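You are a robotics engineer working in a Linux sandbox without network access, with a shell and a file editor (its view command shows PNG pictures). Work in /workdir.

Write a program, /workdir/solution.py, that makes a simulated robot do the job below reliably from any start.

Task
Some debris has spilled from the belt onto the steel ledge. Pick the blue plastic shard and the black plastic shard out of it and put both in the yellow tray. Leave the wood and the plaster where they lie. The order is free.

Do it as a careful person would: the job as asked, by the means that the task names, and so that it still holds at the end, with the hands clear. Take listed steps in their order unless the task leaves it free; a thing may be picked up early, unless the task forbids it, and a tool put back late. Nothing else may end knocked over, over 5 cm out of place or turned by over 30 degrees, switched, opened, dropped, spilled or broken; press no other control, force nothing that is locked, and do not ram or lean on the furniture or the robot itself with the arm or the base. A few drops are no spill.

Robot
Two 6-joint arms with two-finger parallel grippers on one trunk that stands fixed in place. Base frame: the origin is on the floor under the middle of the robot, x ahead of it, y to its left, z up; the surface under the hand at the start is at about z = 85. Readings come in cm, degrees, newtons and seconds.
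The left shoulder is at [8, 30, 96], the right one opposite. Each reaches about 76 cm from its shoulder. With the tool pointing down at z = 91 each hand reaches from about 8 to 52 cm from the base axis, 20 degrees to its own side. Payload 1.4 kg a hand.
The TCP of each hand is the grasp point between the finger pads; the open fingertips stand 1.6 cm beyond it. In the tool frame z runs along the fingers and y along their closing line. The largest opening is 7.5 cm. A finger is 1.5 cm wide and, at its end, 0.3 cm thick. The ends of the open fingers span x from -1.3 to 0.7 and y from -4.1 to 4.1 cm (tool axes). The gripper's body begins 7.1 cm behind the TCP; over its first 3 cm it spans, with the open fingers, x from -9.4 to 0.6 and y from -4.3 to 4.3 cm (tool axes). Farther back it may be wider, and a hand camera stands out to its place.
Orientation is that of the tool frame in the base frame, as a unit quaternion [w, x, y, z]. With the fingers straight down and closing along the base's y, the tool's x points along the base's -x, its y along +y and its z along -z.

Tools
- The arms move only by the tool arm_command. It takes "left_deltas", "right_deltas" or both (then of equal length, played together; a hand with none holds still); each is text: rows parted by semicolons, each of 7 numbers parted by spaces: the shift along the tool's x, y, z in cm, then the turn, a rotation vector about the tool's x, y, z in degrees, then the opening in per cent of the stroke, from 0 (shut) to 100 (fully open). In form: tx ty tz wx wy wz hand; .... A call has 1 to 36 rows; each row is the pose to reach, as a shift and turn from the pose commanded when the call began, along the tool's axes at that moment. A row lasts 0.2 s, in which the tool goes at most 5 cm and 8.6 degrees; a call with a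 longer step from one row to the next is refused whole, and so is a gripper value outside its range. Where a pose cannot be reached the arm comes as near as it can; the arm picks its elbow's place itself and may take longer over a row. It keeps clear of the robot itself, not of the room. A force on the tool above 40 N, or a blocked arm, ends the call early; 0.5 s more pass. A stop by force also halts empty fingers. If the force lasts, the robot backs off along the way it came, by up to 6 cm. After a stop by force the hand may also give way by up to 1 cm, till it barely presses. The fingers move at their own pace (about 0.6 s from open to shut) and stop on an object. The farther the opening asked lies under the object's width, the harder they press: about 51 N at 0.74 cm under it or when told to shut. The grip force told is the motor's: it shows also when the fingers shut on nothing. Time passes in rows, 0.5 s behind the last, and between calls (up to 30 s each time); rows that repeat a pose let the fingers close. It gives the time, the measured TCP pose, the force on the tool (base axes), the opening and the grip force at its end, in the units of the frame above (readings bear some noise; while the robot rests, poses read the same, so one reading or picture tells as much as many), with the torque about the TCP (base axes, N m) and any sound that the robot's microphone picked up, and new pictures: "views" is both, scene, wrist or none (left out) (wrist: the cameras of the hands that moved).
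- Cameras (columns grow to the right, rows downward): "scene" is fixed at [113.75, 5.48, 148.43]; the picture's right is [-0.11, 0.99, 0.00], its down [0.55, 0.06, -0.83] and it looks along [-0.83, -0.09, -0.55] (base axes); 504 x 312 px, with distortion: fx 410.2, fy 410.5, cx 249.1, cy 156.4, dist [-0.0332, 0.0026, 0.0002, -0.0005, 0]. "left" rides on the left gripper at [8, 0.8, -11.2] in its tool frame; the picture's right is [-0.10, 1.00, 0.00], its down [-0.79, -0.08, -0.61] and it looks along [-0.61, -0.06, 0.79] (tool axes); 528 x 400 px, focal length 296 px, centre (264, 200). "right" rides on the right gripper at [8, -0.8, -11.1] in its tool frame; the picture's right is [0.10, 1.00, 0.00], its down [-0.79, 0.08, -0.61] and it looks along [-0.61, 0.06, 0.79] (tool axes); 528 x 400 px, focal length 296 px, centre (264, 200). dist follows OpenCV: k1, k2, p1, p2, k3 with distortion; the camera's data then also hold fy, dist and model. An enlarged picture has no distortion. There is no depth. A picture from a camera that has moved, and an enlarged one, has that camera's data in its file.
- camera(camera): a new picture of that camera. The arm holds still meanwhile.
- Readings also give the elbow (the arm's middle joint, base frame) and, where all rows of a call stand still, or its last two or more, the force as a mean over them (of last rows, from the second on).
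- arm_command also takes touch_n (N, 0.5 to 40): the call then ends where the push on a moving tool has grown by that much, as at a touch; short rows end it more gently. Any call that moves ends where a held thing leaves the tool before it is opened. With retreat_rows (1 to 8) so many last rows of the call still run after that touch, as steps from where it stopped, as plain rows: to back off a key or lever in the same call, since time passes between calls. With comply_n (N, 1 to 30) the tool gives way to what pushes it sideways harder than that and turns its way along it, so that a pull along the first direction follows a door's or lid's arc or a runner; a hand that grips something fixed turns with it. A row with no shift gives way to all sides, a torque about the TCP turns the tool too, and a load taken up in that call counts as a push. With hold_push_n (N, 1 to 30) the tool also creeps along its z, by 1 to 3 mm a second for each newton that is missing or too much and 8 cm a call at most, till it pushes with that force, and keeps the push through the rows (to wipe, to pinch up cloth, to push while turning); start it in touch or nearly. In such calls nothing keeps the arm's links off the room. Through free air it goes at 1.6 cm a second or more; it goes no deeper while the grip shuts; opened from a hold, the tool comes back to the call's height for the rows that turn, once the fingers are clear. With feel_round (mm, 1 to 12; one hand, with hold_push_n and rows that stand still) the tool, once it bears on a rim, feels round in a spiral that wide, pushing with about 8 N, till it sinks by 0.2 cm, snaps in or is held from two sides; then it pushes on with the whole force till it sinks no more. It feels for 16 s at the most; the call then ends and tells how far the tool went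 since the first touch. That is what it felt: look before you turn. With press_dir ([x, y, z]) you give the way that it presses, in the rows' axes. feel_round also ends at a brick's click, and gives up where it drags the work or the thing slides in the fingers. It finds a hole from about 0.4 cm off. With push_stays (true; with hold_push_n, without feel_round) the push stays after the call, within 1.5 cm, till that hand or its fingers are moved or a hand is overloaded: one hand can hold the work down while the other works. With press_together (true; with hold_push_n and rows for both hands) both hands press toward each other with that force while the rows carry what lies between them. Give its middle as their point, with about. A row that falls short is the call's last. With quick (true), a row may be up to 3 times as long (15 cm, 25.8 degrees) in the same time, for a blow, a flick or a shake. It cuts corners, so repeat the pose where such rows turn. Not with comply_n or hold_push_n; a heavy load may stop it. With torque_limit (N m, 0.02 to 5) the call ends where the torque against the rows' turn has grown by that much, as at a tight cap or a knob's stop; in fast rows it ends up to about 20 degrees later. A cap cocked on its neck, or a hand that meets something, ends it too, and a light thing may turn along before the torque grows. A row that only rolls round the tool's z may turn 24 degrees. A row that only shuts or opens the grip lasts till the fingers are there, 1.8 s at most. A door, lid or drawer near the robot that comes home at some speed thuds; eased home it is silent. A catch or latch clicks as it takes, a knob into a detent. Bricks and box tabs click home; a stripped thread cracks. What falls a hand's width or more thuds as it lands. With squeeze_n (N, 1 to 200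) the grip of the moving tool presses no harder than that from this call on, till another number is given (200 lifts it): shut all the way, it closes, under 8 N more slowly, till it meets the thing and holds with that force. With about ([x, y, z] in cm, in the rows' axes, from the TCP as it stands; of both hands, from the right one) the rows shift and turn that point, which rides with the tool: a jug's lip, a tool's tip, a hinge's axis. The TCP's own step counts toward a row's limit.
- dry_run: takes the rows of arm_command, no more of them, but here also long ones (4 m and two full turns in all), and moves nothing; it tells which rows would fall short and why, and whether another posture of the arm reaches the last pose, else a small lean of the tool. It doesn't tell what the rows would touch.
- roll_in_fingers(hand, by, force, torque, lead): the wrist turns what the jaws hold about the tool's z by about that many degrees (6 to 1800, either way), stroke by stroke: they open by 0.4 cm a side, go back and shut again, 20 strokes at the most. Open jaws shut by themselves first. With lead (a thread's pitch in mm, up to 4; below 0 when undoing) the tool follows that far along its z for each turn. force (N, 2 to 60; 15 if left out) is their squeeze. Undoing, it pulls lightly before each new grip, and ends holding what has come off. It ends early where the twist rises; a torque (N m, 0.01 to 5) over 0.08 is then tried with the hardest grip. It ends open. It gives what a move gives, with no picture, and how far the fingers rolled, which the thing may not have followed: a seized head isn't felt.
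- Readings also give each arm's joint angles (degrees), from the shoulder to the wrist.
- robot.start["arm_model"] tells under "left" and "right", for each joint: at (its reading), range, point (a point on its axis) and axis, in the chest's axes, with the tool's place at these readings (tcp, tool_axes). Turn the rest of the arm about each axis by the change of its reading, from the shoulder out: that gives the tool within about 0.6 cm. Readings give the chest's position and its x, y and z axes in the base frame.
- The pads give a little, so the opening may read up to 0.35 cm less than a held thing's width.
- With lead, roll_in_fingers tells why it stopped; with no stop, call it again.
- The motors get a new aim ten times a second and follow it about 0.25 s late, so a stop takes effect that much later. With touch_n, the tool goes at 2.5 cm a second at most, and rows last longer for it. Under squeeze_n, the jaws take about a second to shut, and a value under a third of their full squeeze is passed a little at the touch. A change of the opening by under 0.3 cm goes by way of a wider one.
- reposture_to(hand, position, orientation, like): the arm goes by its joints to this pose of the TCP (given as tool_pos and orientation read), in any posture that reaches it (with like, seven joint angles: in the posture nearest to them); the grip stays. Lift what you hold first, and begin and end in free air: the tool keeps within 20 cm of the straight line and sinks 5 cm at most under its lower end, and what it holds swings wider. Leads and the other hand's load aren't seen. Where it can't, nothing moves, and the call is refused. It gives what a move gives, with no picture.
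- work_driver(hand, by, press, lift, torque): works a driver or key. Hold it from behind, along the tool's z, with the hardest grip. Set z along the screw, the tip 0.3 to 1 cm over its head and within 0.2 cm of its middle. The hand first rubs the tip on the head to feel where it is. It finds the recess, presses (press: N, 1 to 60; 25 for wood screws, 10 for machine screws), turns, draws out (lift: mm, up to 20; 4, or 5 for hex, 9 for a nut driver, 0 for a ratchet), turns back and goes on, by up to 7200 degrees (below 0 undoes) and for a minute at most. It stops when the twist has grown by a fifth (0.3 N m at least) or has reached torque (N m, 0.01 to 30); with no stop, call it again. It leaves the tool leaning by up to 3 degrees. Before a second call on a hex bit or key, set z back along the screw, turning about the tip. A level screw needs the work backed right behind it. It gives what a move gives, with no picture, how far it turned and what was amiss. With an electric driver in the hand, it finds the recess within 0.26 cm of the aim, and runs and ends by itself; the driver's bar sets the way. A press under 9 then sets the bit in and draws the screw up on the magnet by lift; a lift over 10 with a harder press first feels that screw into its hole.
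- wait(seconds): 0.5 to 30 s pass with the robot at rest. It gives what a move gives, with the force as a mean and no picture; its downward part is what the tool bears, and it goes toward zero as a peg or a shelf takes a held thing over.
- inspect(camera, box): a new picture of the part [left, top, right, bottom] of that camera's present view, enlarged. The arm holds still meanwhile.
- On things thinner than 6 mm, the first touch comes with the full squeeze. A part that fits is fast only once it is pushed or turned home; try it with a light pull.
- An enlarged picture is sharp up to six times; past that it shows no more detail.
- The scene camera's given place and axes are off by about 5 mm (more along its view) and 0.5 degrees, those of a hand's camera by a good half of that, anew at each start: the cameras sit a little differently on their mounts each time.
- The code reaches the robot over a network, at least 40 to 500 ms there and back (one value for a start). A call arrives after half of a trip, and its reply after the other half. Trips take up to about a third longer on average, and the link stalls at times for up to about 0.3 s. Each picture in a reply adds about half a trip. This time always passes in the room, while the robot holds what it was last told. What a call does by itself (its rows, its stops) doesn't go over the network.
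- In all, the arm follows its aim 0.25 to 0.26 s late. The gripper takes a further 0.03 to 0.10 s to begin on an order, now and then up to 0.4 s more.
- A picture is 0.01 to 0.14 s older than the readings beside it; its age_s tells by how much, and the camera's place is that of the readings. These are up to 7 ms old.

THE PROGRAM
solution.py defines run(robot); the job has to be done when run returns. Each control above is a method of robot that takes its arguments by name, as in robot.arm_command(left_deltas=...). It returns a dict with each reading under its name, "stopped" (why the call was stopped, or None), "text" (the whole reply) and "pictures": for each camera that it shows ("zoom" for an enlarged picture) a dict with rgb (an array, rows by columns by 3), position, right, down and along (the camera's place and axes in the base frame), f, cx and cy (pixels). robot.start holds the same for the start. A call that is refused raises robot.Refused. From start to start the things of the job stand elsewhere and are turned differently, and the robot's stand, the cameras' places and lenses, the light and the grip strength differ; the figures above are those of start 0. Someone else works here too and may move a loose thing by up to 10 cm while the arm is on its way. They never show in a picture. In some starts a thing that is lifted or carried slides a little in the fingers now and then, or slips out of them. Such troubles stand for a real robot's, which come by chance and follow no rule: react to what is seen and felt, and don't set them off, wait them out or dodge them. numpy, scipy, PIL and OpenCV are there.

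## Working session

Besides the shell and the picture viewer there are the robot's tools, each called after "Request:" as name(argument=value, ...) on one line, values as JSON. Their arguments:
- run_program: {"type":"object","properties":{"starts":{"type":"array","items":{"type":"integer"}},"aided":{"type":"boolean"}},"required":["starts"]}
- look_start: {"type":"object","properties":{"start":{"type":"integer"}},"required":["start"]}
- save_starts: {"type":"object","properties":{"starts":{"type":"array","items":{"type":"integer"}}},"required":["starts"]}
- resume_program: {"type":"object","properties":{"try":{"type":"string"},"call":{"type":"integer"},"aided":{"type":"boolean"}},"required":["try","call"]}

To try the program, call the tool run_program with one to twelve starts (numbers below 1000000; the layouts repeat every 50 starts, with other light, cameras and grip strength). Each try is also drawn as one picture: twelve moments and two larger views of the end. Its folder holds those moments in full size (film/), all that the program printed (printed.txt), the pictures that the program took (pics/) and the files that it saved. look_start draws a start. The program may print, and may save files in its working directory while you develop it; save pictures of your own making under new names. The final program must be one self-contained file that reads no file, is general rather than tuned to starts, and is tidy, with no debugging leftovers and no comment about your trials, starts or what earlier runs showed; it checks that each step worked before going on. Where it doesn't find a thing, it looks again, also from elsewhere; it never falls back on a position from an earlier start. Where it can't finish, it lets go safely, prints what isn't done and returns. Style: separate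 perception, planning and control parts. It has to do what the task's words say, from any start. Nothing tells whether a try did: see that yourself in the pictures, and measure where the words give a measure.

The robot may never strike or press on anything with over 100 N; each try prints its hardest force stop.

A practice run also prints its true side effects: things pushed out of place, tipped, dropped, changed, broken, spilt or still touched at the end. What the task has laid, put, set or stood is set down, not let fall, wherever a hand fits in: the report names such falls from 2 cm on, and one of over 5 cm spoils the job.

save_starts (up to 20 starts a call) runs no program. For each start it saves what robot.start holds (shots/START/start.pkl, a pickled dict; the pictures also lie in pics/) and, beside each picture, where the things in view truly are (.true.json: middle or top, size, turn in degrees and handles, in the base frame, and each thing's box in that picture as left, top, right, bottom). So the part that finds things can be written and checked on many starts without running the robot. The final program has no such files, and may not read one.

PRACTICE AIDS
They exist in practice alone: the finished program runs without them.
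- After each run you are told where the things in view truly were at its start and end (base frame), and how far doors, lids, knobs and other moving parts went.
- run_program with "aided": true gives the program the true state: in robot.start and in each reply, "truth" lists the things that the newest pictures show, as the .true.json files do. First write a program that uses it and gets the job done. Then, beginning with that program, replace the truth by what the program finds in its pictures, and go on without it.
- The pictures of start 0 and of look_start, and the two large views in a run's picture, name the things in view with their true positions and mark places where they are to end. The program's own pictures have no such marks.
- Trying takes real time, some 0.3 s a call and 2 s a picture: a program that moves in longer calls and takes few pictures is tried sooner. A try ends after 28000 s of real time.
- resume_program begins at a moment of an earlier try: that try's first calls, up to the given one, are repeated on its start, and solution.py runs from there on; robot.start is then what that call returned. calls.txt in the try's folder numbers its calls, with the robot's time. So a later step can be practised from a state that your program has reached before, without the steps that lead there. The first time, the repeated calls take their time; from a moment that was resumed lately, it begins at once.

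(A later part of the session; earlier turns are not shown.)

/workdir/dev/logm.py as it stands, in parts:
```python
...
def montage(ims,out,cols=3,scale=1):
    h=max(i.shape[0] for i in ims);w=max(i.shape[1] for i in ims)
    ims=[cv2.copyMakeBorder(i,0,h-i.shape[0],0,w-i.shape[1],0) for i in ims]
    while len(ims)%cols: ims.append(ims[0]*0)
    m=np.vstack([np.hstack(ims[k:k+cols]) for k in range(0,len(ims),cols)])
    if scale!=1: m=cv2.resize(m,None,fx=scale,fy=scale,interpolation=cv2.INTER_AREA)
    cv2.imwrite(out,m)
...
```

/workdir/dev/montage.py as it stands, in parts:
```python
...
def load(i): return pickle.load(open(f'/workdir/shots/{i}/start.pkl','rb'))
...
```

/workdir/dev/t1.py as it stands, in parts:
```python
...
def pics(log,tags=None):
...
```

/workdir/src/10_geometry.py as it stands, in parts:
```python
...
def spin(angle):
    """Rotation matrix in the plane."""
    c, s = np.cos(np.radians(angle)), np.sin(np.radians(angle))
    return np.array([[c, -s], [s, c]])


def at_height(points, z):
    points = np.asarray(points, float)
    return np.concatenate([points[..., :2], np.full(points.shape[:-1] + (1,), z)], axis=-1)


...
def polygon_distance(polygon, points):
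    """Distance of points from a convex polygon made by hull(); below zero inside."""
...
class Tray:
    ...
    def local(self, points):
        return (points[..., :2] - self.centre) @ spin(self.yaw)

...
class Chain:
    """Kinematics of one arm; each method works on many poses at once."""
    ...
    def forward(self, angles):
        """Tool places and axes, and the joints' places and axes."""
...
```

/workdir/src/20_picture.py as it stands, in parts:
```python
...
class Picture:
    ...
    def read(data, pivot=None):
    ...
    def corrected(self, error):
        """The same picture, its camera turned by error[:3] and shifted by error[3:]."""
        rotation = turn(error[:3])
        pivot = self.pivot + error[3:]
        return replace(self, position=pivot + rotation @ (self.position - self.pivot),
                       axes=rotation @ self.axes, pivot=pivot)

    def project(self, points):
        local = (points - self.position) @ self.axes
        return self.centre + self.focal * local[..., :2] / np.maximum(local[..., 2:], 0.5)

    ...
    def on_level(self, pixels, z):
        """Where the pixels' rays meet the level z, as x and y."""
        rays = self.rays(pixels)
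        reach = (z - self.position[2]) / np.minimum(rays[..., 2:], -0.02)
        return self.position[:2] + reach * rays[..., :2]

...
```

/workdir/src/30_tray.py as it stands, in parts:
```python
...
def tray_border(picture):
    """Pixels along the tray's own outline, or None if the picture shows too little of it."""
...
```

Request:
run_program(starts=[8,14,2], aided=true)

```text
start 8: the program ran to its end; ended at 141 s after 35 calls; force stops 0; side effects: none; picture: runs/006_start8/film.png
truly, at the start (base frame, cm): plastic shard middle [46.8, 24.1, 85.1], turned -43.0 degrees; plastic tray middle [52.0, 0.0, 88.7], turned -90.0 degrees; plastic shard middle [48.8, -22.7, 85.4], turned -28.0 degrees; chipboard chip middle [45.0, -30.8, 85.4], turned -90.0 degrees; pine stick middle [44.0, 36.0, 85.4], turned -50.0 degrees; pine splinter middle [48.1, 22.5, 85.5], turned -50.0 degrees; plywood chip middle [59.0, -33.9, 85.6], turned -90.0 degrees; small plasterboard piece middle [59.0, 39.0, 85.4], turned -90.0 degrees; weathered offcut middle [78.9, -21.8, 85.7], turned -136.0 degrees; chipboard chip middle [74.8, -53.8, 86.8], turned -130.0 degrees; weathered splinter middle [75.7, -57.1, 89.2], turned -127.0 degrees
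truly, at the end (base frame, cm): plastic shard middle [46.8, 24.1, 85.1], turned -43.0 degrees; plastic tray middle [46.5, 0.1, 88.7], turned -91.0 degrees; plastic shard middle [48.8, -22.7, 85.4], turned -28.0 degrees; pine stick middle [44.0, 36.0, 85.4], turned -50.0 degrees; chipboard chip middle [45.0, -30.8, 85.4], turned -90.0 degrees; pine splinter middle [48.1, 22.5, 85.5], turned -50.0 degrees; small plasterboard piece middle [59.0, 39.0, 85.4], turned -90.0 degrees; plywood chip middle [59.0, -33.9, 85.6], turned -90.0 degrees
truly, parts that move: emergency stop slides from 0 (shut) to 8 (open) mm: 0 at the start, 0 to 0 on the way, 0 at the end

start 14: the program ran to its end; ended at 135 s after 35 calls; force stops 0; side effects: none; picture: runs/006_start14/film.png
truly, at the start (base frame, cm): plastic shard middle [52.4, 38.9, 85.1], turned 139.0 degrees; plastic tray middle [43.0, 11.8, 88.7], turned -84.0 degrees; plastic shard middle [44.6, -10.7, 85.4], turned 116.0 degrees; chipboard chip middle [40.0, -20.8, 85.4], turned -90.0 degrees; plywood chip middle [54.0, -23.9, 85.6], turned -90.0 degrees; pine stick middle [39.0, 46.0, 85.4], turned -50.0 degrees; small plasterboard piece middle [54.0, 49.0, 85.4], turned -90.0 degrees; emergency stop middle [40.0, 86.5, 94.1], slid to 0.0 (shut 0.0, open 0.8); weathered splinter middle [72.0, -29.3, 86.5], turned -117.0 degrees; chipboard chip middle [69.8, -43.8, 86.8], turned -130.0 degrees; chipboard piece middle [74.7, -28.3, 85.6], turned -66.0 degrees; pine splinter middle [75.8, -30.5, 86.5], turned -127.0 degrees; plaster lump middle [74.6, -19.9, 85.4], turned -155.0 degrees; weathered offcut middle [76.5, -39.5, 85.7], turned -154.0 degrees; weathered offcut middle [73.9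, -11.8, 85.7], turned -136.0 degrees; pine block middle [76.7, -40.3, 88.6], turned -114.0 degrees
truly, at the end (base frame, cm): plastic shard middle [52.4, 38.9, 85.1], turned 139.0 degrees; plastic tray middle [43.0, 11.8, 88.7], turned -84.0 degrees; plastic shard middle [44.6, -10.7, 85.4], turned 116.0 degrees; pine stick middle [39.0, 46.0, 85.4], turned -50.0 degrees; small plasterboard piece middle [54.0, 49.0, 85.4], turned -90.0 degrees; chipboard chip middle [40.0, -20.8, 85.4], turned -90.0 degrees; plywood chip middle [54.0, -23.9, 85.6], turned -90.0 degrees; chipboard chip middle [69.8, -43.8, 86.8], turned -130.0 degrees; pine splinter middle [71.2, 38.8, 85.2], turned -66.0 degrees; pine splinter middle [70.7, 32.8, 85.3], turned -48.0 degrees; pine splinter middle [69.9, 55.7, 85.2], turned -90.0 degrees; weathered splinter middle [72.0, -29.3, 86.5], turned -117.0 degrees
truly, parts that move: emergency stop slides from 0 (shut) to 8 (open) mm: 0 at the start, 0 to 0 on the way, 0 at the end

start 2: the program ran to its end; ended at 133 s after 35 calls; force stops 0; side effects: none; picture: runs/006_start2/film.png
truly, at the start (base frame, cm): plastic shard middle [51.7, 30.7, 85.1], turned 7.0 degrees; plastic tray middle [44.9, 7.4, 88.7], turned 92.0 degrees; plastic shard middle [49.0, -21.5, 85.4], turned 156.0 degrees; chipboard chip middle [40.0, -20.8, 85.4], turned -90.0 degrees; pine stick middle [39.0, 46.0, 85.4], turned -50.0 degrees; plywood chip middle [54.0, -23.9, 85.6], turned -90.0 degrees; weathered splinter middle [72.0, -29.3, 86.5], turned -117.0 degrees; chipboard chip middle [69.8, -43.8, 86.8], turned -130.0 degrees; pine splinter middle [72.6, -40.5, 86.8], turned -103.0 degrees; pine splinter middle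 [53.8, 30.6, 85.5], turned 0.0 degrees; weathered splinter middle [70.7, -47.1, 89.2], turned -127.0 degrees; chipboard piece middle [74.7, -28.3, 85.6], turned -66.0 degrees; pine splinter middle [75.8, -30.5, 86.5], turned -127.0 degrees; weathered offcut middle [76.5, -39.5, 85.7], turned -154.0 degrees; pine block middle [76.7, -40.3, 88.6], turned -114.0 degrees; weathered offcut middle [73.9, -11.8, 85.7], turned -136.0 degrees
truly, at the end (base frame, cm): plastic shard middle [51.7, 30.7, 85.1], turned 7.0 degrees; plastic tray middle [44.9, 7.4, 88.7], turned 92.0 degrees; plastic shard middle [49.0, -21.5, 85.4], turned 156.0 degrees; pine stick middle [39.0, 46.0, 85.4], turned -50.0 degrees; chipboard chip middle [40.0, -20.8, 85.4], turned -90.0 degrees; pine splinter middle [53.8, 30.6, 85.5], turned 0.0 degrees; plywood chip middle [54.0, -23.9, 85.6], turned -90.0 degrees; chipboard chip middle [69.8, -43.8, 86.8], turned -130.0 degrees; weathered splinter middle [70.7, -47.1, 89.2], turned -127.0 degrees; pine splinter middle [70.7, 32.8, 85.3], turned -48.0 degrees; pine splinter middle [72.6, -40.5, 86.8], turned -103.0 degrees; weathered splinter middle [72.0, -29.3, 86.5], turned -117.0 degrees
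```

```bash
cd /workdir; cat > dev/t3.py <<'E'
exec(open('/workdir/dev/t1.py').read().split("if __name__")[0])
Z=np.array([0,.25,.6,1.3,2,2.7,3.4,4.1,4.8,5.5,6.2,6.9,7.15,7.5])[:,None,None]
def mis(s,T,p,b):
    inset=np.interp(Z,[0,.25,.6,6.9,7.15],[s[0]+s[1],s[1]+.25*s[0],s[1],s[2],0]); rad=np.interp(Z,[0,6.9,7.15],[s[3],s[3],s[4]])
    def miss(px):
        q=np.abs(T.local(p.on_level(px,85+Z)))-(TRAY_RIM-inset)+rad
        return (np.linalg.norm(np.maximum(q,0),axis=-1)+np.minimum(q.max(-1),0)-rad[...,0]).min(0)
    h=miss(b); return h/np.maximum(np.hypot(miss(b+[1,0])-h,miss(b+[0,1])-h),.02)-s[5]
def num(f,x):
    f0=f(x); return f0,np.array([(f(x+1e-3*e)-f0)/1e-3 for e in np.eye(len(x))]).T
data=[]
for r in ['006_start8','006_start14','006_start2']:
    log=pickle.load(open(f'/workdir/runs/{r}/log.pkl','rb')); ch={h:Chain(log[0][1],h) for h in SIDES}
    for t,o in log:
        if t[0]!='c': continue
        (n,p),=pics([log[0],(t,o)],[t]); h=list(o['pictures'])[0]; b=tray_border(p)
        T=[t for t in o['truth'] if t['name']=='plastic tray'][0]
        q=np.array([o[h+'_joint angles']])[:,ch[h].live]
        if b is not None: data.append(dict(g=r+h,n=n,p=p,b=b,T=Tray(np.array(T['centre'][:2]),T['yaw']),q=q,ch=ch[h],e=np.zeros(6)))
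s=np.array([.4,.5,.45,1.6,2.1,.4]); W0=1/np.array([4,4,4,.7,.7,.7])**2
for c in [40,20,10,5,3,2,1.5,1,1,1,1,1,1]:
    A=np.eye(6)*10; g=np.zeros(6); keep=[]
    for d in data:
        f,J=num(lambda x:mis(x[6:],d['T'],d['p'].corrected(x[:6]),d['b']),np.r_[d['e'],s]); w=1/(1+(f/c)**2)
        H=J.T@(J*w[:,None]); v=J.T@(f*w); d['H']=H[:6,:6].copy(); H[:6,:6]+=np.diag(W0); v[:6]+=W0*d['e']; K=np.linalg.inv(H[:6,:6])
        A+=H[6:,6:]-H[6:,:6]@K@H[:6,6:]; g+=v[6:]-H[6:,:6]@K@v[:6]; keep.append((K,H[:6,6:],v[:6])); d['f']=f
    ds=-np.linalg.solve(A,g) if c<=2 else np.zeros(6); s=s+ds
    for d,(K,B,v) in zip(data,keep): d['e']=d['e']-K@(v+B@ds); d['sd']=np.sqrt(np.diag(K))
print('shape',s.round(2),np.median([np.median(abs(d['f'])) for d in data]))
pickle.dump([{k:v for k,v in d.items() if k in('g','n','q','e','sd','H')}|dict(fk=d['ch'].forward(d['q']),inl=(abs(d['f'])<2).mean()) for d in data],open('/workdir/dev/errs.pkl','wb'))
for d in data:
    if d['g'] in('006_start8right','006_start14left'): print(d['g'][9:],d['q'][0].round(0),d['e'].round(1),d['sd'].round(1)[:3],(abs(d['f'])<2).mean().round(2))
E
time python3 dev/t3.py
cat > dev/t4.py <<'E'
import pickle,numpy as np
np.set_printoptions(suppress=True,linewidth=200)
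D=pickle.load(open('/workdir/dev/errs.pkl','rb'))
def basis(d,kind):
    p,R,P,A=[a[0] for a in d['fk']]; r=np.radians(1)
    J=np.c_[A,np.cross(A,p-P)*r].T
    cam=p+R@[8,0,-11.2]
    mount=np.c_[np.r_[np.zeros((3,3)),R]*.3,np.r_[R,np.cross(R.T,p-cam).T*r]*.3]
    if kind=='base': return np.c_[np.diag([3,3,3,.5,.5,.5]),mount]
    if kind=='joint': return np.c_[J*3,mount]
    W=np.r_[A[3:].T,np.zeros((3,3))]
    if kind=='wrist': return np.c_[W*3,np.r_[np.zeros((3,3)),np.eye(3)]*.5,mount]
    if kind=='joint+': return np.c_[J*3,np.r_[np.zeros((3,3)),np.eye(3)]*.5,np.r_[np.eye(3),np.zeros((3,3))],mount]
    if kind=='tool': return np.c_[np.r_[R,np.zeros((3,3))]*3,np.r_[np.zeros((3,3)),np.eye(3)]*.5,mount]
    if kind=='jtool': return np.c_[J*2,np.r_[R,np.zeros((3,3))]*3,np.r_[np.zeros((3,3)),R]*.5,mount]
for kind in('base','tool','wrist','joint','joint+','jtool'):
    out=[]
    for g in sorted({d['g'] for d in D}):
        S=[d for d in D if d['g']==g and d['inl']>.85 and d['sd'][:3].max()<.6]
        for i,t in enumerate(S):
            w=1/np.array([.5,.5,.5,.2,.2,.2]); B=np.vstack([basis(d,kind)*w[:,None] for d in S if d is not t]); y=np.concatenate([d['e']*w for d in S if d is not t])
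            x=np.linalg.solve(B.T@B+np.eye(B.shape[1]),B.T@y); out.append(t['e']-basis(t,kind)@x)
        if kind=='joint': print('   ',g,len(S),(x[:6]*3).round(1),(x[6:]*.3).round(2))
    print(kind,np.sqrt((np.array(out)**2).mean(0)).round(2),len(out))
E
python3 dev/t4.py
```

```text
shape [0.15 0.45 0.35 1.77 1.81 1.29] 0.39394515063093527
8right [ -4.   8.  92.  71.  83. -41.] [ 0.2 -6.3  2.4  0.1 -0.2 -0. ] [0.6 0.3 0.2] 1.0
8right [  4. -15. 108.  71.  81. -30.] [-0.2 -0.7  3.8  3.7  2.7 -1.9] [0.5 0.5 0.3] 0.43
8right [ 14.  35.  58.  67.  82. -20.] [ 0.6 -6.5  2.1 -1.1  0.5  1. ] [0.3 0.3 0.3] 0.96
8right [  3.   1.  99.  79.  69. -88.] [ 9.5 -1.5  9.2  2.3  3.1 -5. ] [0.2 0.7 0.8] 0.6
8right [  9. -21. 120.  57.  86.  -8.] [ 2.4 -1.9  4.1  4.3  3.  -3.2] [0.2 0.4 0.2] 0.6
8right [ 36.  10.  87.  70.  80. -40.] [ 5.2 -5.   4.9 -0.  -0.9  0.7] [0.3 0.5 0.3] 0.98
8right [ 10.  41.  46.  73.  73. -38.] [ 1.3 -7.4  3.2 -0.8  0.4  0.5] [0.3 0.3 0.3] 0.99
8right [ 12.  11.  88.  71.  82. -39.] [ 7.7 -4.6  3.1  1.   2.5 -4.4] [0.2 0.2 0.1] 0.85
8right [ 30.  -2. 103.  64.  94.  14.] [  2.6 -10.4   3.   -0.    1.6  -1.9] [0.3 0.3 0.2] 0.8
8right [ 17.  36.  54.  81.  78. -53.] [ 1.8 -5.5  2.9  0.   1.   0.1] [0.2 0.3 0.2] 0.94
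8right [ 44.   2. 100.  60.  91.   4.] [  1.2 -11.5   1.7   0.1   2.2  -3.1] [0.3 0.2 0.3] 0.68
8right [33. 34. 59. 77. 95. 27.] [ 3.3 -5.   2.8 -0.5  1.6  0.2] [0.2 0.2 0.2] 0.96
8right [ 32.  24.  69.  84.  88. -33.] [ 3.8 -2.9  3.1  0.3  1.4  0.6] [0.2 0.5 0.1] 0.99
8right [ 44.   9.  95.  74. 107.  80.] [ 6.2 -2.9  3.8 -0.9  1.5  0.7] [0.5 0.5 0.4] 1.0
14left [ -1.   7.  90.  81.  87. -45.] [ 3.2  1.2 -4.   0.4  0.1  0.6] [0.4 0.5 0.1] 0.91
14left [ 45.  12.  81.  84. 103.  77.] [ 3.  -2.8 -3.4  0.3  0.   0. ] [0.2 0.2 0.1] 0.92
14left [26.  9. 82. 80. 98. 38.] [ 5.1 -1.  -2.8  0.1 -1.   0.3] [0.2 0.3 0.2] 0.96
14left [  7.   3.  97.  76.  57. -82.] [ 3.7 -2.3 -2.3  0.3 -2.1 -0.7] [0.3 0.3 0.2] 0.9
14left [26.  7. 86. 75. 92. 12.] [ 4.5 -1.5 -2.7  0.2 -0.6  0.3] [0.3 0.3 0.1] 0.98
14left [ -4.  -7. 109.  69.  64. -69.] [ 3.6  1.4 -4.8  0.6  0.7  0.7] [0.3 0.6 0.4] 0.92
14left [ 41. -12. 112.  47. 100.  15.] [ 3.6 -2.3 -1.8  0.   0.8  0.6] [0.3 0.3 0.4] 1.0
14left [  4.   9.  95.  74.  90. -12.] [ 2.4  2.5 -5.2  0.8 -0.1  0.1] [0.8 0.3 0.1] 0.99
14left [ 15.  26.  68.  72.  78. -43.] [ 4.1 -2.1 -2.2 -0.1 -1.4 -0.2] [0.4 0.3 0.3] 0.92
14left [ 12.  14.  82.  70.  84. -19.] [ 4.  -1.  -2.2  0.1 -0.6  0.1] [0.1 0.3 0.1] 1.0
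14left [ 18.  13.  90.  77.  86. -88.] [ 2.6 -2.1 -3.8 -0.1 -0.3  0. ] [0.3 0.7 0.3] 0.8
14left [ 20.   2.  97.  66.  74. -45.] [ 4.2 -1.5 -1.9  0.6 -1.2 -0. ] [0.4 0.3 0.1] 0.85
14left [ 40.   1.  96.  66. 113.  51.] [ 4.4 -2.  -2.   0.8 -0.3  0.3] [0.2 0.3 0.3] 0.88
14left [ 20.  24.  72.  72.  80. -38.] [ 3.8  0.1 -3.   0.6 -0.4 -0.1] [0.2 0.9 0.1] 0.97
base [1.34 1.51 0.77 0.54 0.72 0.84] 57
tool [2.28 2.1  0.73 0.54 0.72 0.84] 57
wrist [1.18 1.19 0.66 0.54 0.72 0.84] 57
    006_start14left 11 [ 3.2  1.1 -2.1  1.4  4.1 -0.7] [-0.14  0.18  0.21 -0.27 -0.15 -0.03]
    006_start14right 3 [-0.7 -0.8  1.  -2.8 -2.2  5.3] [ 0.42  0.51  0.06  0.11 -0.13 -0.06]
    006_start2left 12 [ 0.1 -1.4  3.3 -3.7 -3.1 -4.6] [ 0.35  0.37 -0.38  0.04 -0.62 -0.03]
    006_start2right 13 [ 0.1 -0.1  1.7 -2.2  1.3  1.1] [-0.15  0.26 -0.26  0.12 -0.59 -0.04]
    006_start8left 9 [-0.5  1.   0.6 -1.1 -1.1  5.4] [ 0.82 -0.26 -0.31  0.2  -0.62  0.  ]
    006_start8right 9 [ 0.9 -4.1  6.9 -8.2 -1.4 -2. ] [ 0.77  0.26 -0.3   0.1  -0.53 -0.08]
joint [1.19 1.21 0.66 0.52 0.68 0.82] 57
joint+ [1.16 1.21 0.7  0.5  0.75 0.83] 57
jtool [1.31 1.25 0.67 0.53 0.7  0.81] 57
real	0m25.442s
user	0m23.921s
sys	0m0.912s
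```

```bash
cd /workdir; cat >> dev/t3.py <<'E'
ims=[]
for d in sorted(data,key=lambda d:(abs(d['f'])<2).mean())[:24:2]:
    p=d['p']; im=p.rgb[:,:,::-1].copy(); q=p.corrected(d['e']); T=d['T']
    for z,ins in((92.5,0),(85,.6)):
        a=np.linspace(0,2*np.pi,2000); u=np.c_[np.cos(a),np.sin(a)]; P=np.sign(u)*(TRAY_RIM-ins-s[4])+s[4]*u
        P=np.concatenate([np.linspace(x,y,40) if np.linalg.norm(x-y)>1 else [x] for x,y in zip(P,np.roll(P,-1,0))])[::2]
        for w in q.project(at_height(P@spin(T.yaw).T+T.centre,z)): cv2.circle(im,tuple(np.int32(np.clip(w,-9,999))),0,(255,255,0),-1)
    for u,f in zip(d['b'],d['f']): cv2.circle(im,tuple(np.int32(u)),2,(255,0,0) if abs(f)<2 else (0,0,255),-1)
    cv2.putText(im,d['g'][9:]+d['n'],(5,20),0,0.7,(0,0,255),2); ims.append(im[:310])
montage(ims,'/workdir/dev/m1.png',3)
E
python3 dev/t3.py >/dev/null
```

```text
(no output)
```

View /workdir/dev/m1.png

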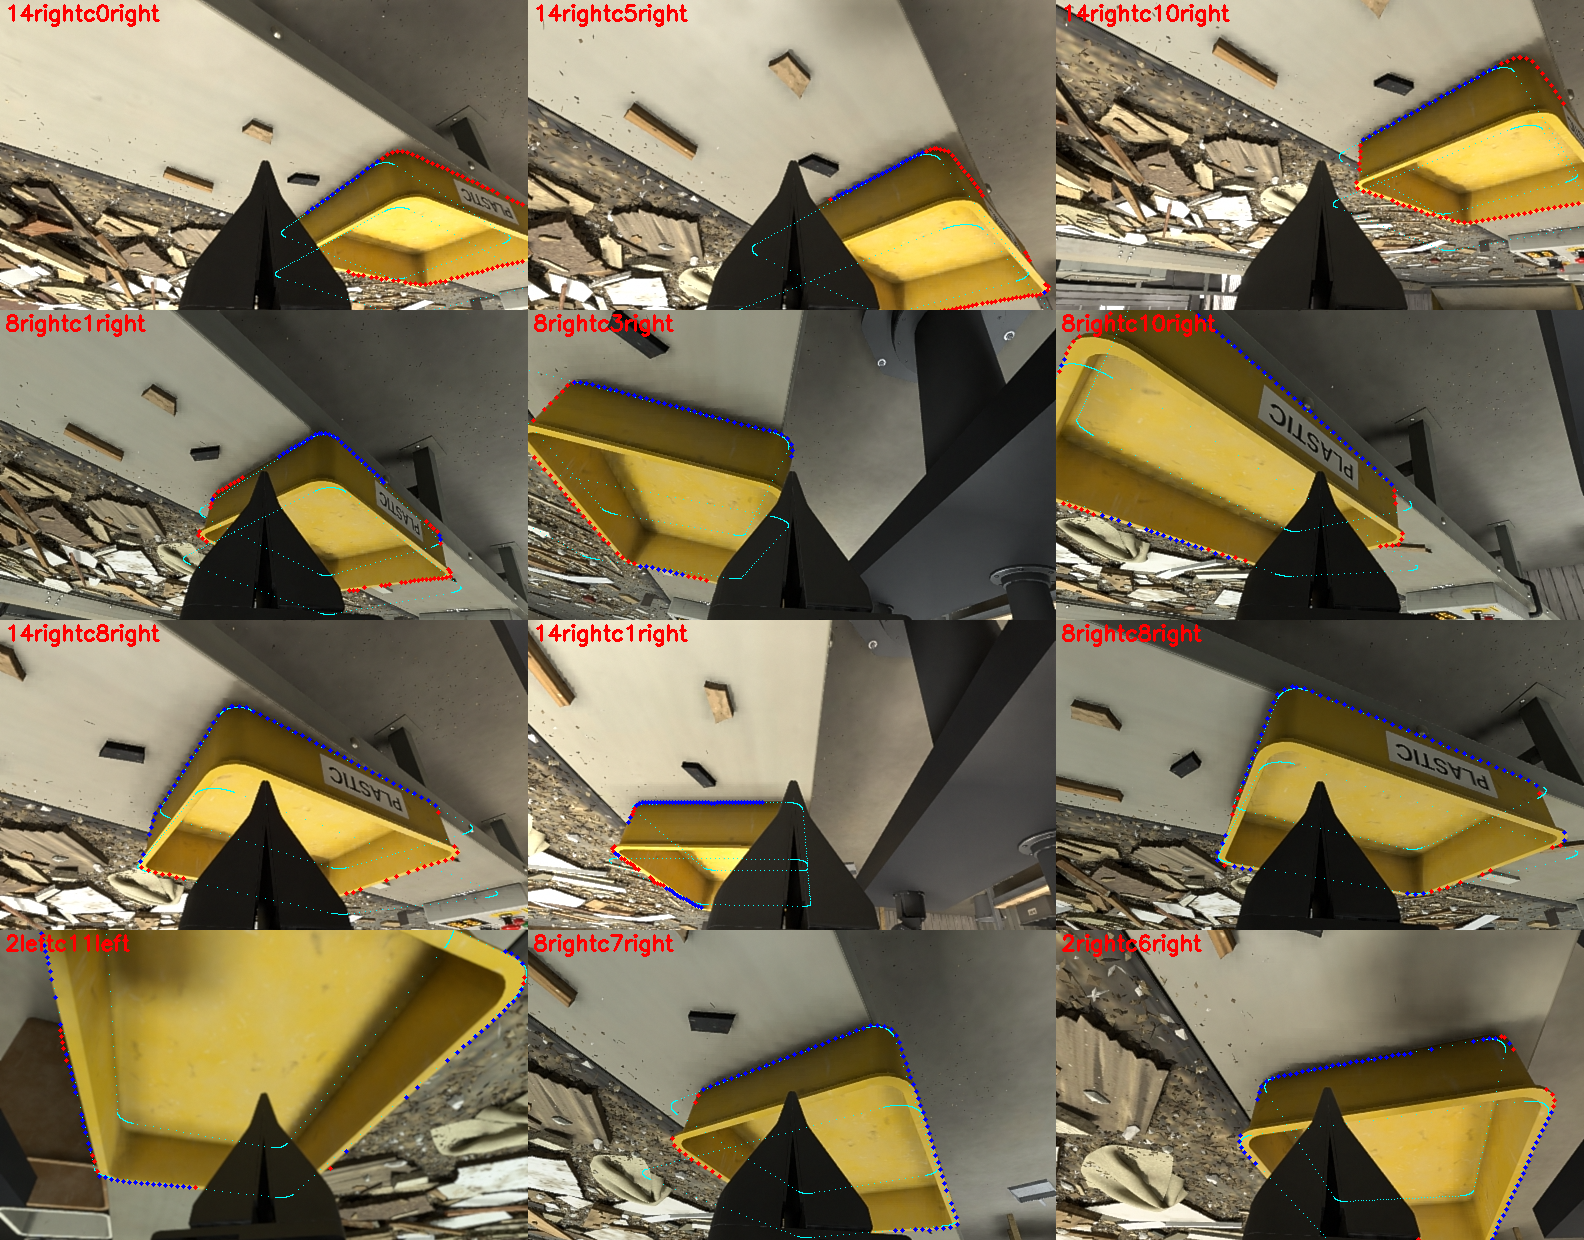

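```bash
cd /workdir; python3 - <<'E'
s=open('dev/t3.py').read()
a=s.index('Z=np.array'); b=s.index('def num')
s=s[:a]+'''ang=np.radians(np.concatenate([q+np.linspace(0,90,7) for q in(0,90,180,270)])); U=np.c_[np.cos(ang),np.sin(ang)]; SG=np.repeat([[1,1],[-1,1],[-1,-1],[1,-1]],7,0)
def ring(T,inset,rad,z):
    P=SG*(TRAY_RIM-inset-rad)+rad*U; a=P[6::7]; b=np.roll(P,-7,0)[::7]; P=np.r_[P,(a+np.linspace(0,1,7)[1:-1,None,None]*(b-a)).reshape(-1,2)]
    return at_height(P@spin(T.yaw).T+T.centre,85+z)
def mis(s,T,p,b):
    out=[]
    for P in(np.r_[ring(T,s[0]+s[1],s[3]-s[0],0),ring(T,s[1],s[3],s[0]),ring(T,s[2],s[3],7.2)],np.r_[ring(T,0,s[4],7.15),ring(T,0,s[4],7.5)]):
        P=P[(P-p.position)@p.axes[:,2]>1]; u=p.project(P); out.append(polygon_distance(u[cv2.convexHull(np.float32(u),returnPoints=False)[:,0]],b))
    return np.minimum(*out)-s[5]
'''+s[b:s.index('ims=[]')]
s=s.replace("for c in [40,20,10,5,3,2,1.5,1,1,1,1,1,1]","for c in [100,100,50,30,20,10,5,3,2,1.5,1,1,1,1,1,1,1]").replace("H[:6,:6]+=np.diag(W0); v[:6]+=W0*d['e']","H[:6,:6]+=np.diag(W0)*max(1,c*c/4); v[:6]+=W0*d['e']*max(1,c*c/4)")
open('dev/t3.py','w').write(s)
E
time python3 dev/t3.py; python3 dev/t4.py
```

```text
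shape [0.69 0.58 0.42 1.88 2.18 0.86] 0.35055391213402387
8right [ -4.   8.  92.  71.  83. -41.] [-0.6 -6.4  2.4  0.2  0.5  0.4] [0.6 0.3 0.2] 1.0
8right [  4. -15. 108.  71.  81. -30.] [-0.2 -6.   2.5  0.6  0.7  0.9] [0.2 0.3 0.2] 0.99
8right [ 14.  35.  58.  67.  82. -20.] [ 0.8 -6.2  2.2 -0.7  0.9  0.7] [0.3 0.3 0.3] 0.98
8right [  3.   1.  99.  79.  69. -88.] [ 0.8 -6.8  3.5  0.7  0.8  0.4] [0.1 0.3 0.3] 1.0
8right [  9. -21. 120.  57.  86.  -8.] [ 0.7 -5.9  3.   0.7  0.9  0.8] [0.3 0.3 0.3] 1.0
8right [ 36.  10.  87.  70.  80. -40.] [ 5.2 -4.9  4.9  0.2 -0.6  0.6] [0.3 0.5 0.3] 0.98
8right [ 10.  41.  46.  73.  73. -38.] [ 1.5 -7.3  3.5 -0.4  1.1  0.1] [0.3 0.3 0.3] 1.0
8right [ 12.  11.  88.  71.  82. -39.] [ 1.3 -6.3  2.6  0.4  1.1  0.3] [0.2 0.3 0.1] 0.99
8right [ 30.  -2. 103.  64.  94.  14.] [ 2.9 -5.3  2.8  0.2  1.6  0.3] [0.2 0.3 0.2] 1.0
8right [ 17.  36.  54.  81.  78. -53.] [ 1.8 -6.1  2.7 -0.2  1.4  0.1] [0.2 0.2 0.1] 1.0
8right [ 44.   2. 100.  60.  91.   4.] [ 4.1 -5.2  3.3 -0.1  1.9  0.3] [0.2 0.2 0.2] 0.99
8right [33. 34. 59. 77. 95. 27.] [ 3.6 -4.7  2.8 -0.3  1.5  0.1] [0.2 0.2 0.2] 0.99
8right [ 32.  24.  69.  84.  88. -33.] [ 3.5 -4.4  3.1  0.1  1.7  0. ] [0.2 0.5 0.1] 1.0
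8right [ 44.   9.  95.  74. 107.  80.] [ 6.1 -3.1  3.8 -0.1  1.1  0.3] [0.5 0.5 0.4] 1.0
14left [ -1.   7.  90.  81.  87. -45.] [ 3.3  0.7 -4.   0.4 -0.4  0.4] [0.3 0.4 0.1] 0.95
14left [ 45.  12.  81.  84. 103.  77.] [ 3.4 -2.6 -3.2  0.8 -0.1 -0.1] [0.2 0.2 0.1] 0.99
14left [26.  9. 82. 80. 98. 38.] [ 5.2 -0.2 -2.4  0.5 -1.1  0.4] [0.2 0.3 0.2] 1.0
14left [  7.   3.  97.  76.  57. -82.] [ 3.9 -2.2 -2.4  0.4 -2.2 -0.6] [0.3 0.3 0.2] 0.9
14left [26.  7. 86. 75. 92. 12.] [ 3.8 -1.8 -2.8  0.4 -0.3  0.1] [0.2 0.3 0.1] 1.0
14left [ -4.  -7. 109.  69.  64. -69.] [ 4.1  0.7 -4.3  0.6 -0.   0.5] [0.3 0.5 0.3] 0.96
14left [ 41. -12. 112.  47. 100.  15.] [ 3.7 -3.  -1.8  0.6 -0.   0.1] [0.3 0.3 0.4] 0.99
14left [  4.   9.  95.  74.  90. -12.] [ 3.8  1.3 -5.   0.7 -0.6  0.5] [0.8 0.3 0.2] 0.96
14left [ 15.  26.  68.  72.  78. -43.] [ 4.6 -2.3 -1.8 -0.2 -1.6 -0.2] [0.3 0.3 0.3] 0.92
14left [ 12.  14.  82.  70.  84. -19.] [ 3.9 -1.1 -2.3  0.1 -0.7 -0. ] [0.1 0.3 0.1] 0.99
14left [ 18.  13.  90.  77.  86. -88.] [ 1.5 -2.3 -3.6 -0.6 -0.3 -0.6] [0.2 0.6 0.3] 0.89
14left [ 20.   2.  97.  66.  74. -45.] [ 4.4 -1.7 -1.9  0.6 -1.4 -0.1] [0.4 0.3 0.1] 0.84
14left [ 40.   1.  96.  66. 113.  51.] [ 4.4 -1.8 -1.9  0.8 -0.4  0.3] [0.2 0.3 0.3] 0.91
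14left [ 20.  24.  72.  72.  80. -38.] [ 4.  -0.1 -2.9  0.6 -0.5 -0.2] [0.2 0.9 0.1] 0.97
base [1.36 1.16 0.73 0.39 0.57 0.4 ] 72
tool [2.24 1.79 0.73 0.39 0.57 0.4 ] 72
wrist [0.98 0.65 0.64 0.39 0.57 0.4 ] 72
    006_start14left 10 [ 2.9  1.  -2.3  1.6  4.  -0.9] [-0.31 -0.12  0.53 -0.36 -0.07  0.03]
    006_start14right 13 [ 0.2 -0.2 -0.4 -2.1 -1.2  6.1] [ 0.33  0.21  0.31 -0.04 -0.57  0.02]
    006_start2left 14 [ 0.1 -0.7  1.4 -2.2 -3.  -4.2] [-0.07  0.26 -0.12  0.03 -0.21 -0.01]
    006_start2right 12 [ 0.5  0.3 -0.2 -0.7  1.   1.4] [-0.41  0.17  0.64  0.26 -0.33 -0.02]
    006_start8left 9 [-1.   1.1  0.3 -0.7 -1.6  4.8] [ 0.13 -0.13 -0.06  0.42 -0.18 -0.02]
    006_start8right 14 [ 1.1 -1.4 -0.2 -3.5 -0.4 -1.9] [ 1.    0.77  0.45  0.26 -0.67 -0.19]
joint [1.04 0.7  0.63 0.38 0.56 0.44] 72
joint+ [1.03 0.72 0.64 0.33 0.58 0.4 ] 72
jtool [1.09 0.73 0.63 0.37 0.57 0.44] 72
real	0m54.320s
user	0m53.292s
sys	0m0.680s
```

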